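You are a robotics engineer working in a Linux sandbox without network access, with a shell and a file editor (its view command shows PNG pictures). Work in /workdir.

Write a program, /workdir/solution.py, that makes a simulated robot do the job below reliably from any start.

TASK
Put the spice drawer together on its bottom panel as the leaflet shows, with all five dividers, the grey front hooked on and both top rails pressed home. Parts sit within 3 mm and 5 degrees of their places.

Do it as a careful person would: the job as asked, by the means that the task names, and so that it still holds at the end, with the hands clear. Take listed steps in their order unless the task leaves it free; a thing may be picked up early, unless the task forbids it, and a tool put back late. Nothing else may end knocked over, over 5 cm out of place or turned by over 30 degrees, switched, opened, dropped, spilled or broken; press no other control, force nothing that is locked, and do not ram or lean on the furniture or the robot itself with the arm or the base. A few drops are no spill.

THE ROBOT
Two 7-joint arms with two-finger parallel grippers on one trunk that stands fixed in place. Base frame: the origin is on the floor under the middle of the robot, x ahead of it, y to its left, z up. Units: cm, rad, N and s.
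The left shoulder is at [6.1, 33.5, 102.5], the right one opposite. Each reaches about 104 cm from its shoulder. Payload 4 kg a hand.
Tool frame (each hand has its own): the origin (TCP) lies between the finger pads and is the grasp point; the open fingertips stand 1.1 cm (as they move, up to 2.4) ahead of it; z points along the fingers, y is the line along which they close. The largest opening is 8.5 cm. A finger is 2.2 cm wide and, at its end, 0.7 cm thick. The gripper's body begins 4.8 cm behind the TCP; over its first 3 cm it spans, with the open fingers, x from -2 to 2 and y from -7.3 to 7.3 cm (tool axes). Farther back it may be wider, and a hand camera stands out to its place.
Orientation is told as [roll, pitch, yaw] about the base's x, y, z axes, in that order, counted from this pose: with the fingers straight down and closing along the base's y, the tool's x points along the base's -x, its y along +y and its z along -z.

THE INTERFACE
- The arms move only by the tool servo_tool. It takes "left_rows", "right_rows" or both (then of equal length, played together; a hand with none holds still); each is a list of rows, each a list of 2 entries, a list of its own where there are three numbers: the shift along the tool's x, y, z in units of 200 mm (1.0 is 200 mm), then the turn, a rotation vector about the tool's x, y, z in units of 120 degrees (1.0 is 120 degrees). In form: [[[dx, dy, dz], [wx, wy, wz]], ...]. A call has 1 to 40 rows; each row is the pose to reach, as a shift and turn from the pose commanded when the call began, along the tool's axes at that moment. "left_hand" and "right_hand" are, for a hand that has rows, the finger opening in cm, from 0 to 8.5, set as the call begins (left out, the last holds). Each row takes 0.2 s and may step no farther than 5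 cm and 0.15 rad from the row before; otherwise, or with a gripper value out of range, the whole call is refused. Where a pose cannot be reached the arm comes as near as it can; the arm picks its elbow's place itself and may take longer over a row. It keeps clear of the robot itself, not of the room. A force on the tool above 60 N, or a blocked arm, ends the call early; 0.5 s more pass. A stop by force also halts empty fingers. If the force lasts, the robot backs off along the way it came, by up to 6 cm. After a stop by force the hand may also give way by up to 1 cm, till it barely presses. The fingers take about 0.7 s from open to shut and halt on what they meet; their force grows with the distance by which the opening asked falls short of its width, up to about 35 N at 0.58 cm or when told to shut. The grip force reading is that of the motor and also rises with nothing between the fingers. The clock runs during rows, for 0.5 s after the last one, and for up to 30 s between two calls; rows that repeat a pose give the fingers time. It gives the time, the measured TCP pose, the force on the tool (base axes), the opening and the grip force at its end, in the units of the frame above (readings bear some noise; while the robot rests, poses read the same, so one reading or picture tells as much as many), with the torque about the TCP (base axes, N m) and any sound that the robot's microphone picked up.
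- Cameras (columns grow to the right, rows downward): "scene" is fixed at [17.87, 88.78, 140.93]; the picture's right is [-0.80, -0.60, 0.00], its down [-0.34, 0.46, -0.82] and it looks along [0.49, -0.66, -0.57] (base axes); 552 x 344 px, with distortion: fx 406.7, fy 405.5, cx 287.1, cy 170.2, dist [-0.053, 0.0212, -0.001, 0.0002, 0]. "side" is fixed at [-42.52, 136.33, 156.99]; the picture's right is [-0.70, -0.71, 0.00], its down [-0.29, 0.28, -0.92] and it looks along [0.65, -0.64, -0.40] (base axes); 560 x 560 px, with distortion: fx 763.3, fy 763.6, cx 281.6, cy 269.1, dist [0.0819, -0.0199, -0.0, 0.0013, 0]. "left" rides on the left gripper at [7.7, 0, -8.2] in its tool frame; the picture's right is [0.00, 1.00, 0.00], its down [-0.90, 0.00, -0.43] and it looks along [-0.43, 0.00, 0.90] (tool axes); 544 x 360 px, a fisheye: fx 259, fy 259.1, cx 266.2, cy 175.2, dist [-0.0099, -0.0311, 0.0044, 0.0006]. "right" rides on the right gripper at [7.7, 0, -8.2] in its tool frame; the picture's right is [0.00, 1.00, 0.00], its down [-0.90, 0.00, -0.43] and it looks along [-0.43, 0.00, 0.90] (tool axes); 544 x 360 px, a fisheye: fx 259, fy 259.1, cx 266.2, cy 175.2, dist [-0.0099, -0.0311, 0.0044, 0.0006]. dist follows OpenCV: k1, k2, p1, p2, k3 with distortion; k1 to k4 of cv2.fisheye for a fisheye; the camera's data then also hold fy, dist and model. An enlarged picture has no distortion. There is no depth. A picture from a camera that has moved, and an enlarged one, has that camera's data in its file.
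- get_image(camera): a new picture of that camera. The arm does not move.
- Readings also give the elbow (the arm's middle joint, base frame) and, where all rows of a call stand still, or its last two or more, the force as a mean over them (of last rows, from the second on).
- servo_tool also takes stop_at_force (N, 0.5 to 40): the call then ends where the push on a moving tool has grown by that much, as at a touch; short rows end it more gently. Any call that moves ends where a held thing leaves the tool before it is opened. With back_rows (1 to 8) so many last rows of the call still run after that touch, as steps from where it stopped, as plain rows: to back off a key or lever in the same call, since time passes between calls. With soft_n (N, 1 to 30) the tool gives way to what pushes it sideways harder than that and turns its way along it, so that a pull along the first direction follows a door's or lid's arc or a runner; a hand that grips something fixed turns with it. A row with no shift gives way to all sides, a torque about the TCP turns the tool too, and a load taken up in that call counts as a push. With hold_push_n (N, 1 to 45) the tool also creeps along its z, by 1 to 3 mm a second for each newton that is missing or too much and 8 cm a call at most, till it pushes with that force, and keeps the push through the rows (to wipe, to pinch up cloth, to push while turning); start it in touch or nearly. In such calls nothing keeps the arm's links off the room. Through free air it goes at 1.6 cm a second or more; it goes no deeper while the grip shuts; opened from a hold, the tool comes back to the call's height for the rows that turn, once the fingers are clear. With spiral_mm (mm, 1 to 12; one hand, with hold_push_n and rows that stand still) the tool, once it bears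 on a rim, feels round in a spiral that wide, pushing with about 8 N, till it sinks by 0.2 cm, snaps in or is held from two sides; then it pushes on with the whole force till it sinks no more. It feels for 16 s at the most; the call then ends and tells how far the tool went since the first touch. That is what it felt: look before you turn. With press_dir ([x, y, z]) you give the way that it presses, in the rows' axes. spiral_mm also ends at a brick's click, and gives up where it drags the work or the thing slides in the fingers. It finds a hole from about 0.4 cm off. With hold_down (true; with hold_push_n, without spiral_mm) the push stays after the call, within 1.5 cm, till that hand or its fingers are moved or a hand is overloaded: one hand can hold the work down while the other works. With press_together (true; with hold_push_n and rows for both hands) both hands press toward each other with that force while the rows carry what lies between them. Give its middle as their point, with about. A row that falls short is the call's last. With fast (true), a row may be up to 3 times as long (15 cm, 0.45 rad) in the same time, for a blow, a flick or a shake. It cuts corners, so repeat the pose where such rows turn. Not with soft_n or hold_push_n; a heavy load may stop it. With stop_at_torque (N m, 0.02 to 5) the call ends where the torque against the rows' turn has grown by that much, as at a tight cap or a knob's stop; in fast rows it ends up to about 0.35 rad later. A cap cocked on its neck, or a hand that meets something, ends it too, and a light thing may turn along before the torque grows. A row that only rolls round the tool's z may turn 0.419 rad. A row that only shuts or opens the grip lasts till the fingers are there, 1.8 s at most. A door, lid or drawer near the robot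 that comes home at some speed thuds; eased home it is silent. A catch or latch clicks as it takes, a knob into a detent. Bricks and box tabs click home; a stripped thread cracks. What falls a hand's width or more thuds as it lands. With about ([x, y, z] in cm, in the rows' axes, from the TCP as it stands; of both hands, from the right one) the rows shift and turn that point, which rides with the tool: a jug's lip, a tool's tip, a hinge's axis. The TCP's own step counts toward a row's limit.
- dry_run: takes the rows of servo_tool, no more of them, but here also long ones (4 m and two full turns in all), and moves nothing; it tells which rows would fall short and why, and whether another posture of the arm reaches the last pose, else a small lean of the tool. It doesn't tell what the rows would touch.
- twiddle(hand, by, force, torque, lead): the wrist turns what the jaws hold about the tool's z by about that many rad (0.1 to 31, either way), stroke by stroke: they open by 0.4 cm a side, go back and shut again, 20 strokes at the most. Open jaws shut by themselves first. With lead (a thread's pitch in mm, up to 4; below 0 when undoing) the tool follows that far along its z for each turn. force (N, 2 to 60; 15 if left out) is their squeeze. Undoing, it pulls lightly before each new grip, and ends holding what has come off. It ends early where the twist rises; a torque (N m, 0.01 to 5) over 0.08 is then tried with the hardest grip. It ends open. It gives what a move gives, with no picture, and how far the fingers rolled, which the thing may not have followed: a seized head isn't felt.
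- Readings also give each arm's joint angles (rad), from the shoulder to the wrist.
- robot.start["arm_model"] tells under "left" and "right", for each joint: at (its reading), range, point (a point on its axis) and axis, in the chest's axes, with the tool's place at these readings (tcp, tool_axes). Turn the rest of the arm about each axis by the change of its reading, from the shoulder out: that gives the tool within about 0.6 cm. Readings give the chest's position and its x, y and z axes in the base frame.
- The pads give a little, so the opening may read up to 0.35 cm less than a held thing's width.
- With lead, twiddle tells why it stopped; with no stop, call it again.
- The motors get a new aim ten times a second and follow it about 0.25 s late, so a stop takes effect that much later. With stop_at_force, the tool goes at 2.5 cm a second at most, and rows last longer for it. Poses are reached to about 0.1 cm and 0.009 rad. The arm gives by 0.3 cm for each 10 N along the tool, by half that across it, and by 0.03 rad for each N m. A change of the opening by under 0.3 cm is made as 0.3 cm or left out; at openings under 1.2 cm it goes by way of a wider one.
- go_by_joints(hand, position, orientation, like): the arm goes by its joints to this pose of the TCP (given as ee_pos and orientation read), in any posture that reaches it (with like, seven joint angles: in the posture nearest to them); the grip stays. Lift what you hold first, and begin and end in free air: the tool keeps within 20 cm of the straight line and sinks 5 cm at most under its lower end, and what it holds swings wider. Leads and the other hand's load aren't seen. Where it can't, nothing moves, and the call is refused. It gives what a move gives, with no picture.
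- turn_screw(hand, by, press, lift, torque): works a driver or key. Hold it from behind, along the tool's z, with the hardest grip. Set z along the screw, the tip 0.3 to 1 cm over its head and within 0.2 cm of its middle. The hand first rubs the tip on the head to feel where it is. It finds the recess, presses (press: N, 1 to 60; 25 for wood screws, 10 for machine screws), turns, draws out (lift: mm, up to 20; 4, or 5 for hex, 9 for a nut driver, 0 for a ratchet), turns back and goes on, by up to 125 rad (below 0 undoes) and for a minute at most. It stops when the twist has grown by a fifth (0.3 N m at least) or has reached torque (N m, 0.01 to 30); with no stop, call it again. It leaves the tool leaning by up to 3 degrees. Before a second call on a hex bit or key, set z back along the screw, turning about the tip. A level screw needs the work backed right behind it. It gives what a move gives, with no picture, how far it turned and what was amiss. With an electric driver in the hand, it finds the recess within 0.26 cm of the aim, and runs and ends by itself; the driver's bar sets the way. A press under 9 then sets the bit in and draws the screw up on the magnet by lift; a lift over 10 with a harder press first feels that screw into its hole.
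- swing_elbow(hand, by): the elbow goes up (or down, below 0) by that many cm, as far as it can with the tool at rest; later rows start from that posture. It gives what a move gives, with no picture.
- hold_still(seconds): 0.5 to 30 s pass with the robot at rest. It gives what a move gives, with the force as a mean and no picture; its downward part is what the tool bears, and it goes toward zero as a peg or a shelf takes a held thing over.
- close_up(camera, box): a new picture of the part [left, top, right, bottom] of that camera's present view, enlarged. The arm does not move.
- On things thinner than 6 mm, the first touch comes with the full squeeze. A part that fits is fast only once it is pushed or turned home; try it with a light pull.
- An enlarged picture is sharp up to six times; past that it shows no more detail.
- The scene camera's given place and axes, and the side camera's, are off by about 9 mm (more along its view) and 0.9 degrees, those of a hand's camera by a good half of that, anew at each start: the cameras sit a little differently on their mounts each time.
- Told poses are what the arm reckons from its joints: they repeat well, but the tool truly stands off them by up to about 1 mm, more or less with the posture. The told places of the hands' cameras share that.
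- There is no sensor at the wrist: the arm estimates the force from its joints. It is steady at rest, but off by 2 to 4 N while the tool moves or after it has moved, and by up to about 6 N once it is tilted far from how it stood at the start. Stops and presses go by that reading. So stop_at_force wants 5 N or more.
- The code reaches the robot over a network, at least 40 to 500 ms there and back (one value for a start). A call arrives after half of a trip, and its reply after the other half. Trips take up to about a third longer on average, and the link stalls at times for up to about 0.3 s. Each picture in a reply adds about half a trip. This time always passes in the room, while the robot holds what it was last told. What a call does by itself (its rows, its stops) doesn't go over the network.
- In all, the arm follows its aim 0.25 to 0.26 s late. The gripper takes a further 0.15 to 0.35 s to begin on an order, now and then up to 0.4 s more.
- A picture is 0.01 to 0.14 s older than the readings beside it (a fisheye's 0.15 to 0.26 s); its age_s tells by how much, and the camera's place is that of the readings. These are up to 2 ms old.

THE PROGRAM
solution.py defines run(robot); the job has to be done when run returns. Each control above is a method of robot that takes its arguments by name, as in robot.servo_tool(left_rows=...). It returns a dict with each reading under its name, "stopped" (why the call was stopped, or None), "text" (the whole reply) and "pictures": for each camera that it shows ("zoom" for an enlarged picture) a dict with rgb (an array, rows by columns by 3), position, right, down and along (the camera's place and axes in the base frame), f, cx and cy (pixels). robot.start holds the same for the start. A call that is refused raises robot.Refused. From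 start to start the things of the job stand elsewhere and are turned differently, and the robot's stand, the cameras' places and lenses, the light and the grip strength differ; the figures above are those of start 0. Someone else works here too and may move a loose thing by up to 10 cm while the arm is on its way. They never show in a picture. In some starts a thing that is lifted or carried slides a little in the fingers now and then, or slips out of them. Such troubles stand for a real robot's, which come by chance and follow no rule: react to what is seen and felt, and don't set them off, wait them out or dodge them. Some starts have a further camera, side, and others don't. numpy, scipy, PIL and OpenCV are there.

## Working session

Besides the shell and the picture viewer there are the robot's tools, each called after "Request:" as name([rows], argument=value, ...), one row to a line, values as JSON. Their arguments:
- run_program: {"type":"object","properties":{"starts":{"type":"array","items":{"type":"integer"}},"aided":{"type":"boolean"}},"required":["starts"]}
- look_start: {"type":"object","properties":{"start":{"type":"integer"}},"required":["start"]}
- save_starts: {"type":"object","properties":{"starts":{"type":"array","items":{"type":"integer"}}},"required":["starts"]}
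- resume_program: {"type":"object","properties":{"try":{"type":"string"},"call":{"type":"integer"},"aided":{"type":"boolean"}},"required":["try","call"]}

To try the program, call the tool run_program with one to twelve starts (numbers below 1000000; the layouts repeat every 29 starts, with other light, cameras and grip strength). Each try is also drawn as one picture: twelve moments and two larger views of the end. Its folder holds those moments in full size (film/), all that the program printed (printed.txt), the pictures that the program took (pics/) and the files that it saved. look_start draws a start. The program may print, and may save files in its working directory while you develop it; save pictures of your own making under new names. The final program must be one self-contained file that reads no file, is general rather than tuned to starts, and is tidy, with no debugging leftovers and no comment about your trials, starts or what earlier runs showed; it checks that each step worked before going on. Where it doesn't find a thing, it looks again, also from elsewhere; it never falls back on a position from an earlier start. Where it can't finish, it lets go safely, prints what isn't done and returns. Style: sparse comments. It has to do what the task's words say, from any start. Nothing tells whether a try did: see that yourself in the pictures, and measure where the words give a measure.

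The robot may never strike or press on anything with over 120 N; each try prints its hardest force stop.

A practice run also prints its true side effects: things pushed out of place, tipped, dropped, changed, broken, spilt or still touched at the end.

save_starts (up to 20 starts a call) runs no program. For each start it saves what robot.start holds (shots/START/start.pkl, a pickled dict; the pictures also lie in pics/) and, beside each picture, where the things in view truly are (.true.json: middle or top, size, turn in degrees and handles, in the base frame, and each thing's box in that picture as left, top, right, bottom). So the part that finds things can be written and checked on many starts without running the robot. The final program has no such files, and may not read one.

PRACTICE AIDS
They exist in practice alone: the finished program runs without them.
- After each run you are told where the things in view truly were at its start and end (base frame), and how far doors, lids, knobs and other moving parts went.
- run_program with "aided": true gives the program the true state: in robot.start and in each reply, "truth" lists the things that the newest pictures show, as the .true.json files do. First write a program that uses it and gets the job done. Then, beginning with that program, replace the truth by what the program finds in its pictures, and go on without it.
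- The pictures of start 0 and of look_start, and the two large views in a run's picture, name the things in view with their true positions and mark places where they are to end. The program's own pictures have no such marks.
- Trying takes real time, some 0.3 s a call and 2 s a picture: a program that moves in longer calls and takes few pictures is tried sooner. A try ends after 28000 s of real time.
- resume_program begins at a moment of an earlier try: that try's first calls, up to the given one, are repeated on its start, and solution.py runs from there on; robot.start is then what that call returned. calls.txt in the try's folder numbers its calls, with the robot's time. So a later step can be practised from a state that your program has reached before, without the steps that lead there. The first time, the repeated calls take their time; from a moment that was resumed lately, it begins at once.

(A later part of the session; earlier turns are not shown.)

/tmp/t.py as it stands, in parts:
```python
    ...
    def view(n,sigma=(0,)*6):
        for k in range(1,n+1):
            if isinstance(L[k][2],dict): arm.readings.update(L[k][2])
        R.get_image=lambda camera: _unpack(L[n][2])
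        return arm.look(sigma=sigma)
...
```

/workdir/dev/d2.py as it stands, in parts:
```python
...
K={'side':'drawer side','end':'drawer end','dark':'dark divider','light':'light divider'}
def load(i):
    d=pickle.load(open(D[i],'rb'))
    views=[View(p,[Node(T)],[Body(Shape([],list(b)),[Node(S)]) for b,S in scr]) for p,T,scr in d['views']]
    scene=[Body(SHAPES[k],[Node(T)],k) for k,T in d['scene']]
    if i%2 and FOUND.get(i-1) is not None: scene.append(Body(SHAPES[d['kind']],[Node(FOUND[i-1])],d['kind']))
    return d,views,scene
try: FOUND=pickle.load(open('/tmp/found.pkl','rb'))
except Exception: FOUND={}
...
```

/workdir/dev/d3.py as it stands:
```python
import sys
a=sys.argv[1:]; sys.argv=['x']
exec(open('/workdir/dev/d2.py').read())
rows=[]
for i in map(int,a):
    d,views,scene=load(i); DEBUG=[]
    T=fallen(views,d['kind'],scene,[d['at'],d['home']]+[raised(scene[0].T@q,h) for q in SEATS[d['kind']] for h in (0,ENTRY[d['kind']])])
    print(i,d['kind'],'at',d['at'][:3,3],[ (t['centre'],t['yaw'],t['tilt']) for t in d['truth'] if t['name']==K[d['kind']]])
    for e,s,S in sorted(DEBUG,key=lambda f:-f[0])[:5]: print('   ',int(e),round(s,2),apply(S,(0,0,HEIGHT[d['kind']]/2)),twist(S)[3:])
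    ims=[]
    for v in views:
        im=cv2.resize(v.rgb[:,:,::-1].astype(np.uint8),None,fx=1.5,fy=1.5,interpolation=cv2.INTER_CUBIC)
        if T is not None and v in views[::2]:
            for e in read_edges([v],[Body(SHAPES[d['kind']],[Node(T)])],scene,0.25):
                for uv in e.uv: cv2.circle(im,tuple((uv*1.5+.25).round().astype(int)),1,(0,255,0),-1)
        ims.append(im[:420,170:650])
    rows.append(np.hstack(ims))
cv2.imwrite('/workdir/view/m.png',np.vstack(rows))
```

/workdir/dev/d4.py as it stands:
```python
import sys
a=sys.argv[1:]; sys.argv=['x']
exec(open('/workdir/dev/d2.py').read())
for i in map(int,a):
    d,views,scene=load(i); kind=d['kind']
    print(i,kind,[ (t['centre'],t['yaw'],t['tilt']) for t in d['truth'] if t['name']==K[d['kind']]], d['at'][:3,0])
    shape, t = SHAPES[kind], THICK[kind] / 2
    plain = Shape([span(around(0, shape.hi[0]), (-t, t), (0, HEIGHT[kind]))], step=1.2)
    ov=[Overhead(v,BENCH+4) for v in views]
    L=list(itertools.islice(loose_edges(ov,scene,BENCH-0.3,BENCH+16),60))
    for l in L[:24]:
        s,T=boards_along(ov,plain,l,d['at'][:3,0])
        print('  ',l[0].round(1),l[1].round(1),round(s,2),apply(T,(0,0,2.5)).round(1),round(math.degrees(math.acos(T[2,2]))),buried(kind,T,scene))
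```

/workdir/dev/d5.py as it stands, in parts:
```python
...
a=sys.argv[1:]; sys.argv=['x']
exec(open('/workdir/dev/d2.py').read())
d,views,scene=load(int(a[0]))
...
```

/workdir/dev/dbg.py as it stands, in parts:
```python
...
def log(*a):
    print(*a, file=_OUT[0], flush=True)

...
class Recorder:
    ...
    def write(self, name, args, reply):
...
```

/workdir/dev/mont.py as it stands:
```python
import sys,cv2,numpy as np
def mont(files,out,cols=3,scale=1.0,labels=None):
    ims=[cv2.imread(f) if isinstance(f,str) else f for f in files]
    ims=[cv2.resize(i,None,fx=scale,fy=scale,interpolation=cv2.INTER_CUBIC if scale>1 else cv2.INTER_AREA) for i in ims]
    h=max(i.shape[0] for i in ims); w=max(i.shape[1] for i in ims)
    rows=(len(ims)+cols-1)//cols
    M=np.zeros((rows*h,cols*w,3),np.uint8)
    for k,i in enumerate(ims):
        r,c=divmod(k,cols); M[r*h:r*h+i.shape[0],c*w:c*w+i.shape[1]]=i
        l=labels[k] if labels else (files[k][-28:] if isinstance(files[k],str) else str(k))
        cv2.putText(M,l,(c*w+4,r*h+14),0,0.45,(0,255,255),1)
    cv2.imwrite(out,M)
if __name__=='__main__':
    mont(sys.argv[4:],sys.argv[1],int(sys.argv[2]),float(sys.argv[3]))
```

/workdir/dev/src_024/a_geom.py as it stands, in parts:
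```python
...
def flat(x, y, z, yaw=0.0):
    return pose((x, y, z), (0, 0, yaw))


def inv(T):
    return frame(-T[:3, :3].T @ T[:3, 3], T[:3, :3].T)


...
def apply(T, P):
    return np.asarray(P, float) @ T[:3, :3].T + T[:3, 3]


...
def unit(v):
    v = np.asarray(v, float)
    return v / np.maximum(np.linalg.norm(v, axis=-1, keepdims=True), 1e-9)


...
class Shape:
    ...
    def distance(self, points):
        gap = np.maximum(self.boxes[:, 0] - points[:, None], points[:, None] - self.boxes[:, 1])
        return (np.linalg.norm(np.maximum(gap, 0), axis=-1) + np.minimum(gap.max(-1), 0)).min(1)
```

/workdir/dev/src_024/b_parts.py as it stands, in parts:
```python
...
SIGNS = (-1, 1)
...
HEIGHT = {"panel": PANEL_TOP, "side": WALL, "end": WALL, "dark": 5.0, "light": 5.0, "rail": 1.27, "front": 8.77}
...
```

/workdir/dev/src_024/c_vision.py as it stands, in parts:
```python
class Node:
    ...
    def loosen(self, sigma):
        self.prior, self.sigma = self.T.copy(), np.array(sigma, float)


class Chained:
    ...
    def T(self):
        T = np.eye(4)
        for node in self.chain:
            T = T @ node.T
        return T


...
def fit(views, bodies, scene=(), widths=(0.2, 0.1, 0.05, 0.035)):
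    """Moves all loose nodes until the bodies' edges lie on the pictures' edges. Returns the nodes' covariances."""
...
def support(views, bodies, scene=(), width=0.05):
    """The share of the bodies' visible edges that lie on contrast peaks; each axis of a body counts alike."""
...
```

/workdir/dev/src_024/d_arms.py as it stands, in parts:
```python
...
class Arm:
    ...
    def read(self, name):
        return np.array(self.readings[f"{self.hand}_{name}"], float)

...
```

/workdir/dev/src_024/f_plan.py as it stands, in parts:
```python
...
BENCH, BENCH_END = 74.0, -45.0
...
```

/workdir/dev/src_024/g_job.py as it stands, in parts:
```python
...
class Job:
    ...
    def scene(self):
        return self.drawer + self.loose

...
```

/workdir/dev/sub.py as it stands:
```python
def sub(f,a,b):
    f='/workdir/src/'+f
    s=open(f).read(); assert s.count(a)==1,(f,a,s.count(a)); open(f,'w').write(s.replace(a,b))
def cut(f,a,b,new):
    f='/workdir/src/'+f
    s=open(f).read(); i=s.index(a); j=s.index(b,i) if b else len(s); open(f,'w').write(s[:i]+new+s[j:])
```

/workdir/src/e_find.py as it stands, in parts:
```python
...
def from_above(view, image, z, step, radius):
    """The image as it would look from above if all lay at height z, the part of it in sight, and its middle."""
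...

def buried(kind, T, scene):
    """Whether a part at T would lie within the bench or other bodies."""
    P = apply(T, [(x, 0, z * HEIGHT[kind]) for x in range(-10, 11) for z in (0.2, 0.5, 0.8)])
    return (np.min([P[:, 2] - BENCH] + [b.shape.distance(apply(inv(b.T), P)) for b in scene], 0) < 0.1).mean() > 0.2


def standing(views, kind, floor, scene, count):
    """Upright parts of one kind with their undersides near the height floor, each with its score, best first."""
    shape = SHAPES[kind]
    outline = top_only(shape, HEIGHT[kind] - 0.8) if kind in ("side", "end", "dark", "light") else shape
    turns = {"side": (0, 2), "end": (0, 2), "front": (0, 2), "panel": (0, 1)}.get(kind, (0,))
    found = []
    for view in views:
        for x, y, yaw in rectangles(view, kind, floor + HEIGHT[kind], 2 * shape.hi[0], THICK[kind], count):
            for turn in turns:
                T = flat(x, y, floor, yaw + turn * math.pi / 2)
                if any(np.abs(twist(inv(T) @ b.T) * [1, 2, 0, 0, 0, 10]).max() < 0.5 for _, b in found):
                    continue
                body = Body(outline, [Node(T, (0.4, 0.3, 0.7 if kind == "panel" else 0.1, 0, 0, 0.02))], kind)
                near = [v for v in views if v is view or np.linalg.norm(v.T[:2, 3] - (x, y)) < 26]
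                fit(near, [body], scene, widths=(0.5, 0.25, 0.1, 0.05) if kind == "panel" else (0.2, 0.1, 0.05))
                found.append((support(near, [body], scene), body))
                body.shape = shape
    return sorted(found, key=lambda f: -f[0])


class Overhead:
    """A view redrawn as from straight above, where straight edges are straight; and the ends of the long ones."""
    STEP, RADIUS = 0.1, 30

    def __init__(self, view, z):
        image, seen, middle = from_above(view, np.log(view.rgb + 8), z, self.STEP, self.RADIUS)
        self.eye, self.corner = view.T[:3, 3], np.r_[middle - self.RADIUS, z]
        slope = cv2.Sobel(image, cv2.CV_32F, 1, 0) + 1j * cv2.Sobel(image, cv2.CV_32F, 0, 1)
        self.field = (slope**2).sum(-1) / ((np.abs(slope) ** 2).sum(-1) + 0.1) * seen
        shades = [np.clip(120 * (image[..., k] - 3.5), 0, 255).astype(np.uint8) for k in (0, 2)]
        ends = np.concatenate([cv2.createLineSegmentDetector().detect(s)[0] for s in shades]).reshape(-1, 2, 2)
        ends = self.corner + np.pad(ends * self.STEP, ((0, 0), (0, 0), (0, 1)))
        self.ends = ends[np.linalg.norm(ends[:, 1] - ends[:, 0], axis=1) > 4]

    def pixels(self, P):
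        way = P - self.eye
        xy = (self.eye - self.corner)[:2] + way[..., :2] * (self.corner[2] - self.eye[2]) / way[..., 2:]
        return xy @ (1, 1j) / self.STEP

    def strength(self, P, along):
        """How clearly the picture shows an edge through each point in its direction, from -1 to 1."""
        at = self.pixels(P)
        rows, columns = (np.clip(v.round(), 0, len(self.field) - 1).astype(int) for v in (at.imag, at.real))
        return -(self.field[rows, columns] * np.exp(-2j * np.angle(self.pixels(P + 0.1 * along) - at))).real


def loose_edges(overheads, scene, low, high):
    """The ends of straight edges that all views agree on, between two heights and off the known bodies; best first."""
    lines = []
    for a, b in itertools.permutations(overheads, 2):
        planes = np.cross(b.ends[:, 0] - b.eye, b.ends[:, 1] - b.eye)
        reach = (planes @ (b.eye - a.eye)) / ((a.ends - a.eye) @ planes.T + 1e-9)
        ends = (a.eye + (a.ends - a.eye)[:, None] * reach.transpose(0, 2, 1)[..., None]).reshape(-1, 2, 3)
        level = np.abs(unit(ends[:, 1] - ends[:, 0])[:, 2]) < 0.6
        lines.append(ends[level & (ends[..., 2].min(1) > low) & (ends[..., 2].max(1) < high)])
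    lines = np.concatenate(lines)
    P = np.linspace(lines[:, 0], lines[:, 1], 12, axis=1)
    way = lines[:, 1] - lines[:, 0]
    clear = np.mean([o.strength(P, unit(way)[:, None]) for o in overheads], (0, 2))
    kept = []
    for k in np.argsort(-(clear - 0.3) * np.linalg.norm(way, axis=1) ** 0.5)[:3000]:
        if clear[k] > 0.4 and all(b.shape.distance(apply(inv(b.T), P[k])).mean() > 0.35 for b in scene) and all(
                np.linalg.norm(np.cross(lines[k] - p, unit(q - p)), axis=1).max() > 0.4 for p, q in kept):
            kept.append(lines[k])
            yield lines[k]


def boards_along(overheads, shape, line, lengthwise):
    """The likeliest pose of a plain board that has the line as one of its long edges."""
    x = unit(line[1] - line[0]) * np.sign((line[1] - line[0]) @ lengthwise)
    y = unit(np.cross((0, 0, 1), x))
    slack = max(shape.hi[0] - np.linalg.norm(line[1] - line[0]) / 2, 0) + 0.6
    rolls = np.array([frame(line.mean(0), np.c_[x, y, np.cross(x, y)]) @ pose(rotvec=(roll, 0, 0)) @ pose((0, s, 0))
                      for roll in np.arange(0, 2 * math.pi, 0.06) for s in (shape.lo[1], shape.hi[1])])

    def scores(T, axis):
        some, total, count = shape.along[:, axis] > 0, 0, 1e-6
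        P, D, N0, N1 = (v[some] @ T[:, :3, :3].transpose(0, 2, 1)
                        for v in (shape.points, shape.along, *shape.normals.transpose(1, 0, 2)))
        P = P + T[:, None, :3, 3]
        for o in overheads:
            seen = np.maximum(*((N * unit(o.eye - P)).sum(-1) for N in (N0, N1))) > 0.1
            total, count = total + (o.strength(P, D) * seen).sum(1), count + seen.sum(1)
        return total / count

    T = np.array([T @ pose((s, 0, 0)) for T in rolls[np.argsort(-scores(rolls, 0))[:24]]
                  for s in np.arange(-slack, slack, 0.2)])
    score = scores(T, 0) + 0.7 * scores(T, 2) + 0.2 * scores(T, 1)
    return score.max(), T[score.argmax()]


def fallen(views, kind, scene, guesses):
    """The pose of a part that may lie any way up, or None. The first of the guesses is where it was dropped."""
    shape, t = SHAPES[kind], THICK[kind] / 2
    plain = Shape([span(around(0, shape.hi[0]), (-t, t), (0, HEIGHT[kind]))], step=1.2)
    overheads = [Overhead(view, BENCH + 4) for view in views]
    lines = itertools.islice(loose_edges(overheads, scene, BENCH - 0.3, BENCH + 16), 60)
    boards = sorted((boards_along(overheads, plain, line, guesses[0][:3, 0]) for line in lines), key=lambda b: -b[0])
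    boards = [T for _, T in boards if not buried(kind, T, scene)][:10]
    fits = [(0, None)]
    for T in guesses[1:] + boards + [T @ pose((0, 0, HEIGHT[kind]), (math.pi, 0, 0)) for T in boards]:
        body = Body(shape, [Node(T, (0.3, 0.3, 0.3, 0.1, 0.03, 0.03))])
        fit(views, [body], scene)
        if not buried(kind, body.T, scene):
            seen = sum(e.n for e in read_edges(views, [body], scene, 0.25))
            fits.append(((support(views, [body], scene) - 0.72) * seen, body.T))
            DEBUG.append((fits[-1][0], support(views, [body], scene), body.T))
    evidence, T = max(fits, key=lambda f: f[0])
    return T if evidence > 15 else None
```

View /workdir/view/m.png

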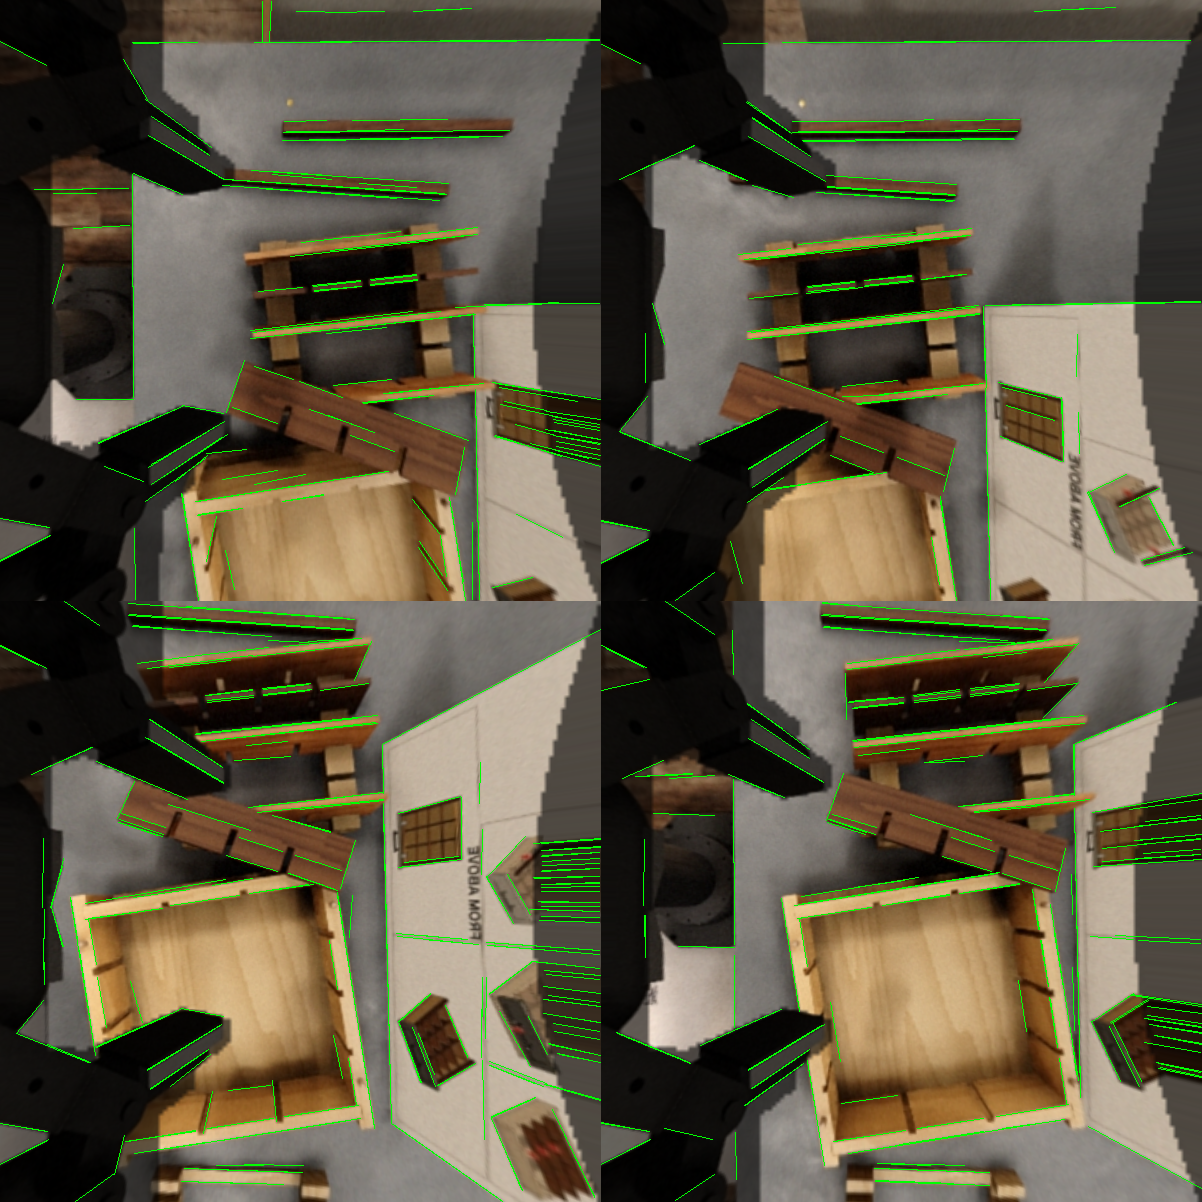

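```bash
cd /workdir && python3 - <<'E'
exec(open('/workdir/dev/sub.py').read())
cut('e_find.py','class Overhead:','    def pixels(self, P):','''def distinct(lines, tolerance, count):
    """The first few of the lines (pairs of ends) that don't run along an earlier one."""
    kept = []
    while len(lines) and len(kept) < count:
        p, q = lines[0]
        kept.append(lines[0])
        lines = lines[np.linalg.norm(np.cross(lines - p, unit(q - p)), axis=-1).max(1) > tolerance]
    return np.reshape(kept, (-1, 2, 3))


class Overhead:
    """A view redrawn as from straight above, where straight edges are straight; and the ends of the long ones."""
    STEP, RADIUS, LENGTH = 0.125, 27, 18

    def __init__(self, view, z):
        image, seen, middle = from_above(view, np.log(view.rgb + 8), z, self.STEP, self.RADIUS)
        self.eye, self.corner = view.T[:3, 3], np.r_[middle - self.RADIUS, z]
        slope = cv2.Sobel(image, cv2.CV_32F, 1, 0) + 1j * cv2.Sobel(image, cv2.CV_32F, 0, 1)
        self.field = (slope**2).sum(-1) / ((np.abs(slope) ** 2).sum(-1) + 0.1) * seen
        size, long, found = len(image), round(self.LENGTH / self.STEP), []
        for yaw in np.arange(0, math.pi, 0.015):
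            turn = cv2.getRotationMatrix2D((size // 2,) * 2, math.degrees(yaw), 1)
            across = self.field.real * math.cos(2 * yaw) + self.field.imag * math.sin(2 * yaw)
            lines = cv2.blur(cv2.warpAffine(-across, turn, (size, size)), (long, 1))
            for row, column in np.argwhere((lines > 0.35) & (lines == cv2.dilate(lines, np.ones((3, long))))):
                ends = np.array([(column - size // 2 + s * long / 2, row - size // 2, 0) for s in SIGNS])
                found.append((-lines[row, column], apply(flat(*middle, z, yaw), ends * self.STEP)))
        self.ends = distinct(np.array([ends for _, ends in sorted(found, key=lambda f: f[0])]), 0.45, 120)

''')
cut('e_find.py','def loose_edges(','def boards_along','''def loose_edges(overheads, scene, near):
    """The ends of straight edges that all views agree on, near a point and off the known bodies; best first."""
    lines = []
    for a, b in itertools.permutations(overheads, 2):
        planes = np.cross(b.ends[:, 0] - b.eye, b.ends[:, 1] - b.eye)
        reach = (planes @ (b.eye - a.eye)) / ((a.ends - a.eye) @ planes.T + 1e-9)
        ends = (a.eye + (a.ends - a.eye)[:, None] * reach.transpose(0, 2, 1)[..., None]).reshape(-1, 2, 3)
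        heights, apart = ends[..., 2] - BENCH, np.linalg.norm((ends.mean(1) - near)[:, :2], axis=1)
        lines.append(ends[(heights.min(1) > -0.3) & (heights.max(1) < 15) & (np.ptp(heights, axis=1) < 10) & (apart < 20)])
    lines = np.concatenate(lines)
    P = np.linspace(lines[:, 0], lines[:, 1], 16, axis=1)
    clear = np.mean([o.strength(P, unit(lines[:, 1:] - lines[:, :1])) for o in overheads], (0, 2))
    best = np.argsort(-clear)[:2000]
    P = P[best].reshape(-1, 3)
    off = np.min([b.shape.distance(apply(inv(b.T), P)).reshape(-1, 16).mean(1) for b in scene], 0)
    return distinct(lines[best][(off > 0.35) & (clear[best] > 0.3)], 0.6, 50)


''')
sub('e_find.py',"    lines = itertools.islice(loose_edges(overheads, scene, BENCH - 0.3, BENCH + 16), 60)\n","    lines = loose_edges(overheads, scene, guesses[0][:3, 3])\n")
cut('e_find.py','def buried(','def standing','''def buried(kind, T, scene, margin=0.1):
    """Whether the middle plane of a part at T would lie within the bench, or within the margin of other bodies."""
    P = apply(T, [(x, 0, z * HEIGHT[kind]) for x in range(-10, 11) for z in (0.2, 0.5, 0.8)])
    inside = [P[:, 2] < BENCH + 0.1] + [b.shape.distance(apply(inv(b.T), P)) < margin for b in scene]
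    return np.any(inside, 0).mean() > 0.4


''')
E
rm -f /tmp/found.pkl; python3 dev/d2.py
```

```text
0 end 9s f [(116, 0.94), (115, 0.94), (115, 0.94), (115, 0.94)] err [0.1  0.07 0.06] tilt 0/0
1 end 10s f [(101, 0.95), (101, 0.95), (100, 0.94), (100, 0.94)] err [ 0.07 -0.01 -0.01] tilt 22/22
2 dark 9s f [(111, 0.94), (109, 0.94), (107, 0.93), (106, 0.93)] err [0.06 0.05 0.03] tilt 90/90
3 dark 9s f [(71, 0.94), (71, 0.94), (-14, 0.7), (-23, 0.68)] err [0.01 0.1  0.07] tilt 49/51
4 side 12s f [(160, 0.96), (159, 0.96), (159, 0.96), (159, 0.96)] err [-0.03 -0.14 -0.4 ] tilt 1/0
5 side 12s f [(90, 0.89), (-20, 0.64), (-21, 0.64), (-30, 0.6)] err [-0.02  0.11 -0.28] tilt 27/27
6 end 9s f [(112, 0.98), (112, 0.98), (112, 0.98), (112, 0.98)] err [0.01 0.   0.01] tilt 0/0
7 end 9s f [(68, 0.86), (6, 0.74), (4, 0.73), (-2, 0.7)] err [0.08 0.02 0.06] tilt 0/0
8 end 8s f [(62, 0.85), (62, 0.85), (61, 0.85), (61, 0.84)] err [-0.01  0.01  0.11] tilt 90/90
9 end 9s f [(73, 0.88), (15, 0.75), (-21, 0.66), (-24, 0.64)] err [-0.01  0.    0.04] tilt 5/5
10 dark 9s f [(0, 0.72), (-1, 0.72), (-2, 0.71), (-24, 0.66)] err [-0.08 -3.62  0.11] tilt 180/0
11 dark 8s f [(110, 0.95), (109, 0.95), (109, 0.95), (83, 0.88)] err [ 0.12  0.04 -0.  ] tilt 98/97
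12 dark 9s f [(94, 0.9), (93, 0.9), (92, 0.9), (56, 0.84)] err [ 0.1   0.07 -0.02] tilt 17/17
13 dark 9s f [(97, 0.97), (39, 0.81), (-86, 0.42), (-87, 0.51)] err [0.1  0.09 0.11] tilt 89/90
14 side 12s f [(12, 0.75), (12, 0.76), (-19, 0.62), (-35, 0.62)] err [-0.12  0.7  -3.33] tilt 75/0
15 side 11s f [(92, 0.88), (90, 0.88), (90, 0.88), (88, 0.88)] err [-0.11  0.43  0.05] tilt 97/83
16 light 9s f [(47, 0.85), (46, 0.84), (46, 0.84), (45, 0.84)] err [0.01 0.02 0.  ] tilt 59/59
17 light 10s f [(52, 0.89), (50, 0.88), (46, 0.84), (43, 0.84)] err [-0.17 -0.9   0.19] tilt 23/0
18 end 9s f [(52, 0.82), (47, 0.81), (47, 0.81), (31, 0.99)] err [0.03 0.02 0.08] tilt 90/90
20 light 9s f [(73, 0.97), (66, 0.95), (43, 0.85), (33, 0.91)] err [0.05 0.37 0.07] tilt 3/3
21 light 10s f [(91, 0.89), (90, 0.89), (88, 0.88), (84, 0.88)] err [0.07 0.08 0.12] tilt 90/91
22 light 9s f [(91, 0.96), (90, 0.96), (90, 0.95), (89, 0.95)] err [ 0.07 -0.02  0.12] tilt 92/90
23 light 10s f [(100, 0.95), (100, 0.95), (99, 0.95), (99, 0.95)] err [ 0.03 -0.03  0.08] tilt 2/2
```

```bash
cd /workdir && sed -i 's/L=list(itertools.islice(loose_edges(ov,scene,BENCH-0.3,BENCH+16),60))/L=loose_edges(ov,scene,d["at"][:3,3])/' dev/d4.py && python3 dev/d4.py 10 14; python3 dev/d3.py 14 20 18
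```

```text
10 dark [([60.0, 0.7, 80.5], -96.0, 81), ([62.3, -12.5, 77.3], -96.0, 0)] [-0.99 -0.11  0.  ]
   [ 72.  -17.   79.7] [ 55.1 -15.1  79.7] 1.13 [ 62.3 -16.3  77.2] 178 False
   [ 70.5 -16.6  81. ] [ 54.  -15.   79.4] 1.12 [ 61.7 -15.5  77.7] 174 False
   [ 70.  -16.1  80.5] [ 53.6 -15.2  79.4] 1.12 [ 61.6 -15.7  77.4] 170 False
   [ 71.7 -16.8  80.6] [ 55.3 -15.   80.9] 1.17 [ 61.7 -15.5  78.3] 177 False
   [ 70.3 -17.   79.6] [ 53.4 -14.2  80.8] 0.92 [ 62.6 -16.1  77.6] 175 False
   [ 72.7 -10.1  79.5] [55.5 -8.3 80.8] 0.98 [62.1 -8.6 77.8] 176 True
   [ 72.4 -17.8  78.8] [ 54.9 -15.8  78.8] 1.1 [ 62.5 -16.8  76.2] 171 False
   [72.  -9.5 80.5] [55.4 -7.8 81.8] 0.93 [62.2 -8.3 78.7] 175 False
   [ 68.7 -16.6  79.6] [ 51.8 -14.6  80.7] 0.97 [ 62.5 -16.1  77.5] 176 False
   [ 72.3 -17.1  79.4] [ 55.6 -14.8  81.3] 0.9 [ 62.2 -16.   78. ] 173 False
   [68.6 -9.2 80.9] [52.4 -7.4 80.9] 1.06 [62.4 -8.3 78.4] 178 False
   [73.3 -9.6 79.7] [56.6 -7.9 81.6] 0.99 [62.7 -8.6 78.4] 172 True
   [ 68.7 -16.3  81.4] [ 53.8 -14.1  84.5] 0.79 [ 61.5 -13.5  81.1] 143 False
   [ 70.9 -10.   79.8] [54.1 -7.5 81. ] 0.91 [62.  -8.5 77.9] 175 True
   [ 70.4 -16.5  81.4] [ 54.3 -14.8  80.6] 1.09 [ 61.8 -15.6  78.4] 174 False
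   [ 72.1 -17.9  78.6] [ 55.3 -14.4  80.8] 0.85 [ 63.5 -16.5  77.2] 172 False
   [ 69.1 -16.6  79.8] [ 53.7 -14.1  84.3] 0.8 [ 61.7 -16.3  79.4] 160 False
   [75.9 -3.  75.4] [76.8 16.7 74.4] 0.89 [77.5  6.6 72.6] 147 True
   [76.4 -3.4 74.1] [76.9 16.8 74.1] 0.78 [78.2  7.2 72.1] 150 True
   [73.3 -9.6 79.7] [56.5 -7.8 80.9] 0.95 [62.1 -8.5 78. ] 174 True
   [ 54.9 -14.6  83.4] [ 72.4 -17.   79.6] 0.82 [ 62.3 -15.9  79.2] 168 False
   [ 69.1 -15.9  81.9] [ 53.6 -15.2  79.1] 0.92 [ 61.6 -15.8  78. ] 164 False
   [ 72.5 -18.1  78.3] [ 55.3 -14.7  80.3] 0.91 [ 63.3 -16.8  76.9] 171 False
14 side at [69.43 36.72 84.52] [([64.7, 29.1, 75.6], -80.0, 83), ([69.7, 39.4, 78.0], 89.0, 0)]
    12 0.75 [69.58 40.1  74.67] [0.01 1.91 2.48]
    12 0.76 [69.4  40.1  74.64] [-0.02 -2.48  1.92]
    -19 0.62 [69.64 38.48 74.6 ] [ 0.02  3.14 -0.05]
    -35 0.62 [69.34 38.4  74.57] [-0.01  0.1   3.13]
    -37 0.56 [70.98 35.9  76.02] [-0.05 -0.3   3.11]
20 light at [67.99  0.93 84.56] [([69.8, 11.4, 77.3], -93.0, 3), ([69.5, 4.0, 77.3], -92.0, 0), ([67.3, 8.5, 76.5], 101.0, 90)]
    73 0.97 [69.85 11.77 77.37] [-0.   -0.09  3.1 ]
    66 0.95 [69.85 11.73 77.37] [ 0.   -0.07  3.1 ]
    43 0.85 [67.29  7.35 76.75] [0.03 2.26 2.13]
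    33 0.91 [69.93 11.79 77.11] [-0.04 -0.09  3.1 ]
    31 0.81 [67.29  7.35 76.69] [0.04 2.22 2.19]
18 end at [58.74 19.85 84.53] [([58.5, 35.2, 77.6], 90.0, 0), ([54.4, 8.8, 75.8], 168.0, 90)]
    52 0.82 [54.43  8.82 75.88] [0.46 1.97 1.96]
    47 0.81 [54.43  8.82 75.88] [0.46 1.97 1.97]
    47 0.81 [54.44  8.82 75.88] [0.46 1.97 1.96]
    31 0.99 [58.77 36.36 75.56] [-0.01 -0.29  3.13]
    29 0.8 [54.41  8.83 75.85] [-0.46 -1.96  1.97]Traceback (most recent call last):
  File "/workdir/dev/d4.py", line 13, in <module>
    print('  ',l[0].round(1),l[1].round(1),round(s,2),apply(T,(0,0,2.5)).round(1),round(math.degrees(math.acos(T[2,2]))),buried(kind,T,scene))
                                                                                                     ~~~~~~~~~^^^^^^^^
ValueError: math domain error
```

View /workdir/view/m.png

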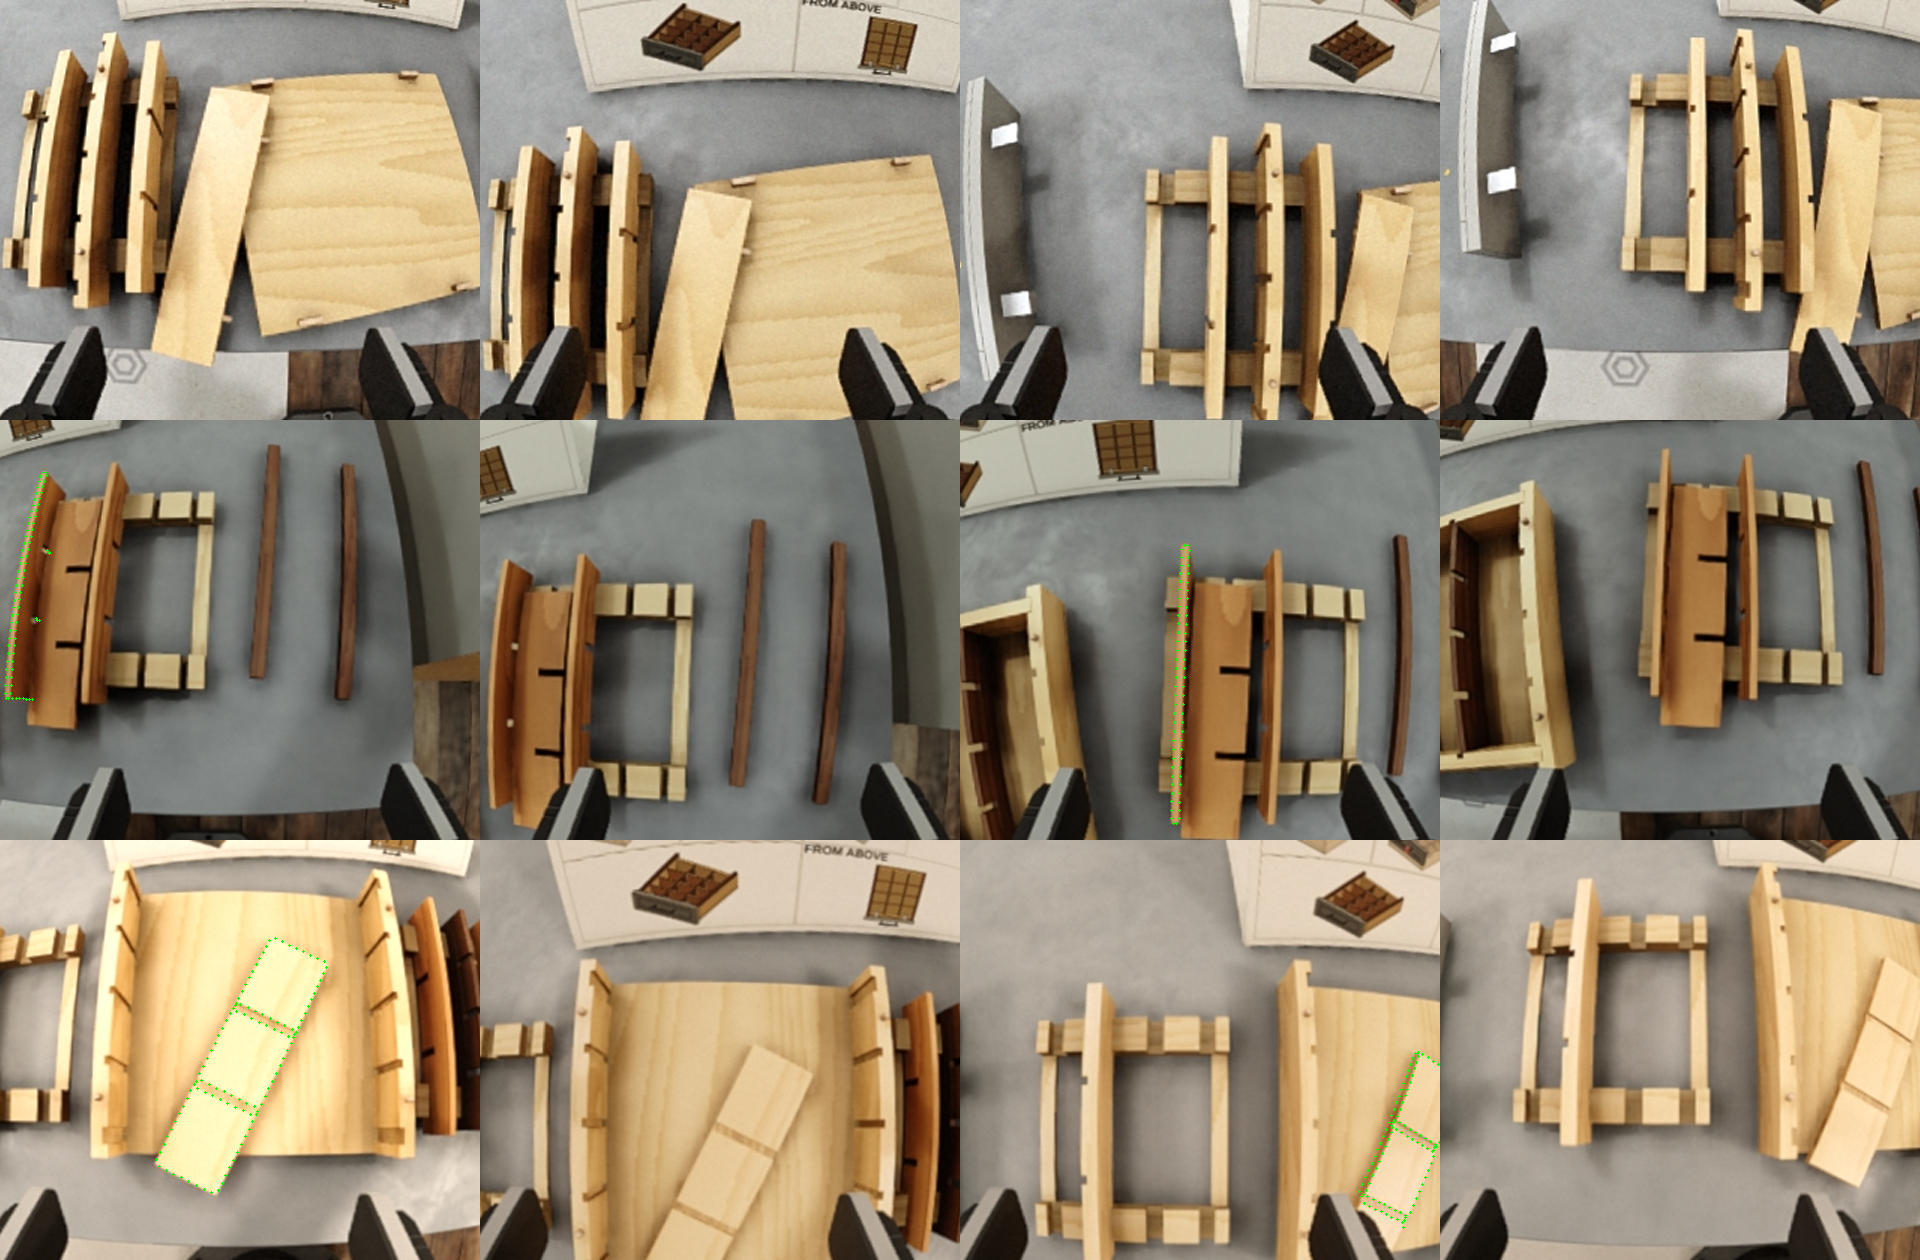

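```bash
cd /workdir && python3 - <<'E'
exec(open('/workdir/dev/sub.py').read())
cut('e_find.py','def distinct(','class Overhead:','''def distinct(ends, tolerance, count):
    """Which lines (pairs of complex ends, per view) are the first that run along no earlier one in any view."""
    kept, left = [], np.arange(len(ends))
    while len(left) and len(kept) < count:
        p, q = ends[left[0], :, :1], ends[left[0], :, 1:]
        kept.append(left[0])
        left = left[np.abs(((ends[left] - p) * np.abs(q - p) / (q - p)).imag).mean(2).min(1) > tolerance]
    return kept


''')
sub('e_find.py','''        self.ends = distinct(np.array([ends for _, ends in sorted(found, key=lambda f: f[0])]), 0.45, 120)
''','''        ends = np.reshape([ends for _, ends in sorted(found, key=lambda f: f[0])], (-1, 2, 3))
        self.ends = ends[distinct(self.pixels(ends)[:, None], 3.5, 120)]
''')
cut('e_find.py','    best = np.argsort(-clear)[:2000]','def boards_along','''    lines = lines[np.argsort(-clear)[:(clear > 0.3).sum()]]
    lines = lines[distinct(np.stack([o.pixels(lines) for o in overheads], 1), 2.5, 100)]
    return [line for line in lines
            if all(b.shape.distance(apply(inv(b.T), np.linspace(*line, 12))).mean() > 0.35 for b in scene)]


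''')
s=open('/workdir/dev/d2.py').read()
s=s.replace("    return d,views,scene\n","""    for b in scene[d['placed']+1:]:
        n=b.chain[0]; T=n.T; n.loosen((0.3,0.3,0.05,0.03,0.01,0.02)); fit(views,[b],scene,widths=(0.3,0.15,0.07,0.035))
        if support(views,[b],scene)<0.75: n.T=T
        n.loosen((0,)*6)
    return d,views,scene
""")
open('/workdir/dev/d2.py','w').write(s)
E
rm -f /tmp/found.pkl; python3 dev/d2.py
```

```text
0 end 11s f [(115, 0.94), (114, 0.94), (-7, 0.69), (-27, 0.65)] err [0.1  0.07 0.05] tilt 0/0
1 end 8s f [(101, 0.95), (101, 0.95), (100, 0.94), (-24, 0.54)] err [ 0.07 -0.01 -0.01] tilt 22/22
2 dark 9s f [(111, 0.94), (109, 0.94), (107, 0.93), (68, 0.85)] err [0.06 0.05 0.03] tilt 90/90
3 dark 10s f [(72, 0.94), (-3, 0.71), (-69, 0.52), (-78, 0.51)] err [0.03 0.12 0.01] tilt 50/51
4 side 14s f [(159, 0.96), (159, 0.96), (159, 0.96), (159, 0.96)] err [-0.03 -0.15 -0.4 ] tilt 1/0
5 side 13s f [(90, 0.89), (-32, 0.59), (-56, 0.52), (-108, 0.36)] err [-0.02  0.11 -0.28] tilt 27/27
6 end 10s f [(112, 0.98), (112, 0.98), (112, 0.98), (2, 0.73)] err [0.01 0.   0.01] tilt 0/0
7 end 10s f [(68, 0.86), (6, 0.74), (-28, 0.62), (-46, 0.58)] err [0.08 0.02 0.06] tilt 0/0
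8 end 10s f [(62, 0.85), (61, 0.85), (48, 0.86), (46, 0.85)] err [-0.01  0.01  0.1 ] tilt 90/90
9 end 10s f [(72, 0.87), (15, 0.75), (-21, 0.66), (-22, 0.63)] err [0.   0.01 0.05] tilt 4/5
10 dark 11s f [(66, 0.84), (66, 0.84), (41, 0.8), (36, 0.79)] err [ 0.11  0.01 -0.  ] tilt 80/81
11 dark 9s f [(110, 0.95), (109, 0.95), (51, 0.82), (51, 0.82)] err [ 0.12  0.04 -0.  ] tilt 98/97
12 dark 10s f [(92, 0.9), (55, 0.84), (4, 0.73), (-5, 0.71)] err [ 0.1   0.07 -0.03] tilt 17/17
13 dark 10s f [(97, 0.97), (39, 0.81), (-33, 0.64), (-36, 0.58)] err [0.1  0.09 0.11] tilt 89/90
14 side 14s f [(28, 0.8), (21, 0.78), (18, 0.77), (8, 0.73)] err [-0.03  0.37  0.  ] tilt 84/83
15 side 10s f [(58, 0.86), (58, 0.86), (58, 0.86), (57, 0.86)] err [-0.51 -0.07  0.04] tilt 89/89
16 light 11s f [(47, 0.84), (45, 0.84), (-4, 0.71), (-5, 0.71)] err [0.01 0.02 0.01] tilt 59/59
17 light 11s f [(46, 0.84), (27, 0.82), (21, 0.87), (16, 0.83)] err [0.03 2.18 1.96] tilt 66/0
18 end 9s f [(51, 0.82), (47, 0.81), (46, 0.81), (46, 0.81)] err [0.03 0.02 0.08] tilt 90/90
20 light 12s f [(73, 0.97), (44, 0.85), (6, 0.74), (-11, 0.69)] err [0.05 0.37 0.07] tilt 3/3
21 light 11s f [(91, 0.89), (89, 0.89), (84, 0.88), (83, 0.88)] err [0.07 0.08 0.12] tilt 90/91
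22 light 12s f [(97, 0.94), (24, 0.77), (-10, 0.68), (-37, 0.57)] err [ 0.08 -0.01  0.1 ] tilt 90/90
23 light 11s f [(99, 0.95), (98, 0.95), (32, 0.82), (-14, 0.69)] err [ 0.03 -0.03  0.08] tilt 2/2
```

```bash
cd /workdir && cat > /tmp/a.py <<'E'
import sys
sys.argv=['x']
exec(open('/workdir/dev/d2.py').read())
for i in (20,):
    d,views,scene=load(i)
    print(d['placed'],d['home'][:3,3])
    for (k,T),b in zip(d['scene'],scene): print(k,T[:3,3],b.T[:3,3],support(views,[b],scene))
for i in (14,15,5):
    d,views,scene=load(i); T=FOUND[i]; c=apply(T,(0,0,3.2)); print(i,min([t for t in d['truth'] if t['name']==K[d['kind']]],key=lambda t:np.linalg.norm(t['centre']-c))['centre']-c)
E
python3 /tmp/a.py; grep -n "found\|cand" runs/024_start23/trace.txt | head -20 | cut -c1-220; grep -n "found\|cand" runs/024_start8/trace.txt | head -20 | cut -c1-220
```

```text
6 [69.3  -3.49 74.8 ]
panel [63.73 33.17 74.04] [63.73 33.17 74.04] 0.8390659802613426
side [65.26 21.88 75.24] [65.26 21.88 75.24] 0.8755464789356202
side [62.24 44.44 75.24] [62.24 44.44 75.24] 0.8626133003815728
end [74.6  34.58 75.24] [74.6  34.58 75.24] 0.8391947421114156
end [52.92 31.73 75.24] [52.92 31.73 75.24] 0.9036270965046447
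dark [63.25 36.71 75.24] [63.25 36.71 75.24] 0.8813783745998676
dark [64.21 29.57 75.24] [64.21 29.57 75.24] 0.9409555171773288
light [69.84 11.22 74.83] [69.84 11.22 74.83] 0.6118783017909951
light [69.57  3.83 74.82] [69.56  4.08 74.87] 0.9318027645957547
front [69.14 80.44 74.05] [69.14 80.44 74.05] 0.0
14 [ 0.12  0.02 -0.05]
15 [ 0.13 -0.06 -0.05]
5 [ 0.03  0.07 -0.08]
2:      cand panel 0.94@69,33/8 0.94@69,33/-172 0.55@69,33/98 0.54@69,33/98 0.28@68,35/178 0.25@69,35/-91
8:      cand dark 0.99@69,0/178 0.99@70,8/178 0.49@54,-26/0 0.43@71,-15/173 0.37@73,-8/174
9:      cand light 1.00@70,11/178 1.00@69,-4/178 1.00@70,4/178 0.60@67,11/-2 0.59@75,11/175 0.46@72,12/174
10:  found (light@[69.84 11.22 74.83]/177.8,light@[69.32 -3.6  74.8 ]/177.9,light@[69.57  3.83 74.82]/177.8,dark@[69.43  0.13 74.81]/177.8,dark@[69.7   7.54 74.83]/177.9)
12:      cand side 0.97@68,58/-10 0.95@70,67/170 0.61@68,58/170 0.55@70,62/170 0.55@70,67/-10 0.51@68,62/170
13:      cand end 1.00@69,62/-10 1.00@67,54/170 0.80@69,62/170 0.70@67,54/-10 0.63@70,58/-10 0.59@69,58/170
14:  found (end@[68.79 62.31 74.83]/-10.1,end@[67.27 53.74 74.82]/169.9,side@[68.03 58.03 74.83]/-10.1,side@[69.57 66.59 74.83]/169.9)
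16:      cand front 0.98@69,80/-18 0.55@69,80/162 0.45@65,82/-18 0.42@65,82/162 0.33@90,120/91 0.28@90,120/-89
17:  found (front@[69.14 80.44 74.05]/-18.2)
20:      cand panel 0.95@64,33/8 0.94@64,33/-172 0.59@63,34/98 0.56@63,33/98 0.27@62,33/179 0.22@63,33/-92
2:      cand panel 0.93@59,17/-99 0.92@59,17/81 0.56@59,17/171 0.51@59,17/171 0.46@63,16/171 0.40@63,16/-99
8:      cand dark 0.97@63,-5/174 0.67@44,-41/179 0.66@44,-41/176 0.54@44,-45/3 0.48@66,-27/-0
9:      cand light 1.00@63,-9/174 0.87@63,-1/174 0.63@63,13/75 0.60@65,13/75 0.58@60,14/73 0.53@64,13/81
11:      cand dark 0.96@63,-5/174 0.69@45,-36/-1 0.62@45,-37/5 0.53@60,-21/4 0.47@67,-27/-0
12:      cand light 1.00@63,-9/174 1.00@63,-1/174 0.62@64,14/75 0.60@65,14/76 0.57@61,15/74 0.47@64,14/87
14:      cand dark 0.61@33,-64/4 0.60@33,-64/-0 0.52@57,-24/4 0.51@33,-65/11 0.47@33,-66/6
15:      cand light 1.00@64,-1/174 0.99@62,-9/174 0.83@60,-8/174 0.65@68,-59/-0 0.61@66,-59/-0 0.28@65,9/92
17:      cand dark 0.97@63,-5/174 0.76@46,-40/5 0.73@46,-39/-0 0.70@58,-5/174 0.46@67,-27/-0
18:      cand light 1.00@63,-1/174 1.00@63,-9/174 0.61@66,13/75 0.58@64,14/75 0.56@61,14/74 0.48@64,14/89
20:      cand dark 0.99@63,-5/174 0.95@62,-12/174 0.93@58,-5/174 0.53@60,-23/4 0.46@67,-29/-0
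21:      cand light 1.00@64,-1/174 0.96@63,-9/174 0.60@65,12/78 0.53@65,11/76 0.48@64,12/80 0.47@65,9/76
23:      cand light 1.00@63,-9/174 0.95@63,-1/174 0.84@61,-9/174 0.67@64,13/75 0.63@50,16/78 0.53@48,16/78
25:      cand light 0.99@63,-9/174 0.97@63,-1/174 0.85@61,-9/174 0.58@62,11/74 0.49@63,9/74 0.48@67,11/64
27:      cand light 1.00@63,-1/174 1.00@63,-9/174 0.80@60,48/4 0.62@64,16/75 0.61@66,15/74 0.56@61,16/74
29:      cand light 0.69@59,32/169 0.65@63,21/75 0.64@65,20/75 0.61@60,21/73 0.58@55,22/83 0.54@60,39/2
31:      cand light 0.99@63,-2/174 0.67@65,18/75 0.66@63,18/75 0.59@60,19/74 0.58@64,18/80 0.51@67,18/90
33:      cand light 1.00@63,-9/174 0.98@63,-1/174 0.86@60,48/3 0.66@64,15/75 0.64@58,43/3 0.60@60,39/2
34:  found (light@[62.69 -8.77 74.82]/173.8,dark@[63.11 -5.1  74.8 ]/173.9,light@[63.45 -1.45 74.81]/173.9,dark@[ 62.35 -12.44  74.81]/173.9,light@[59.71 47.5  74.78]/3.4)
36:      cand side 0.98@60,52/-178 0.94@60,43/2 0.60@60,52/2 0.58@60,43/-178 0.54@61,39/-178 0.54@61,48/2
37:      cand end 1.00@60,47/2 1.00@60,39/-178 0.73@60,39/2 0.73@60,47/-178 0.62@61,52/-178 0.61@58,52/-178
```

```bash
cd /workdir && sed -n 1,24p runs/024_start8/trace.txt | grep -v cand | cut -c1-200; cat dev/pics.py | head -20; python3 dev/pics.py runs/024_start8 2 1.5 13 15 17 19 21 24
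```

```text
  [0-5] view_of((65.000,20.000), left) -> view 
  [5-5] locate((view)) -> 0.922 
  [5-5] locate((view)) -> 0.927 
  [0-5] find_drawer() -> None panel@[59.07 16.94 73.44]/81.1 true panel[58.8, 17.1, 75.2]/171/t0/z[74.0, 76.4]
  [5-13] calibrate(left) -> None [-0.098 -0.129 -0.87  -0.007 -0.002  0.   ] panel@[58.85 17.15 74.  ]/81.2
  [13-15] view_of((60.855,-7.845)) -> view 
  [15-17] view_of((63.480,-1.408)) -> view 
  [17-19] view_of((44.750,-36.373)) -> view 
  [19-21] view_of((66.855,-4.845)) -> view 
  [21-23] view_of((66.855,-19.845)) -> view 
  [23-25] view_of((50.855,-4.845)) -> view 
  [25-27] view_of((50.855,-19.845)) -> view 
# usage: pics.py run_folder cols scale call numbers...  -> view/m.png
import sys,pickle,cv2
sys.path.insert(0,'/workdir/dev')
from mont import mont
L=[]
with open(sys.argv[1]+'/log.pkl','rb') as f:
    while True:
        try: L.append(pickle.load(f))
        except Exception: break
want=[]
for a in sys.argv[4:]:
    lo,_,hi=a.partition('-'); want+=range(int(lo),min(int(hi or lo),len(L)-1)+1)
ims,labels=[],[]
for n in want:
    r=L[n][2]
    if isinstance(r,dict):
        for k,p in r['pictures'].items():
            ims.append(cv2.imdecode(p['rgb'],1)[:,:,::-1].copy()); labels.append(f'{n} {k}')
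mont(ims,'/workdir/view/m.png',int(sys.argv[2]),float(sys.argv[3]),labels); print(labels)
['13 left', '15 left', '17 left', '19 left', '21 left']
```

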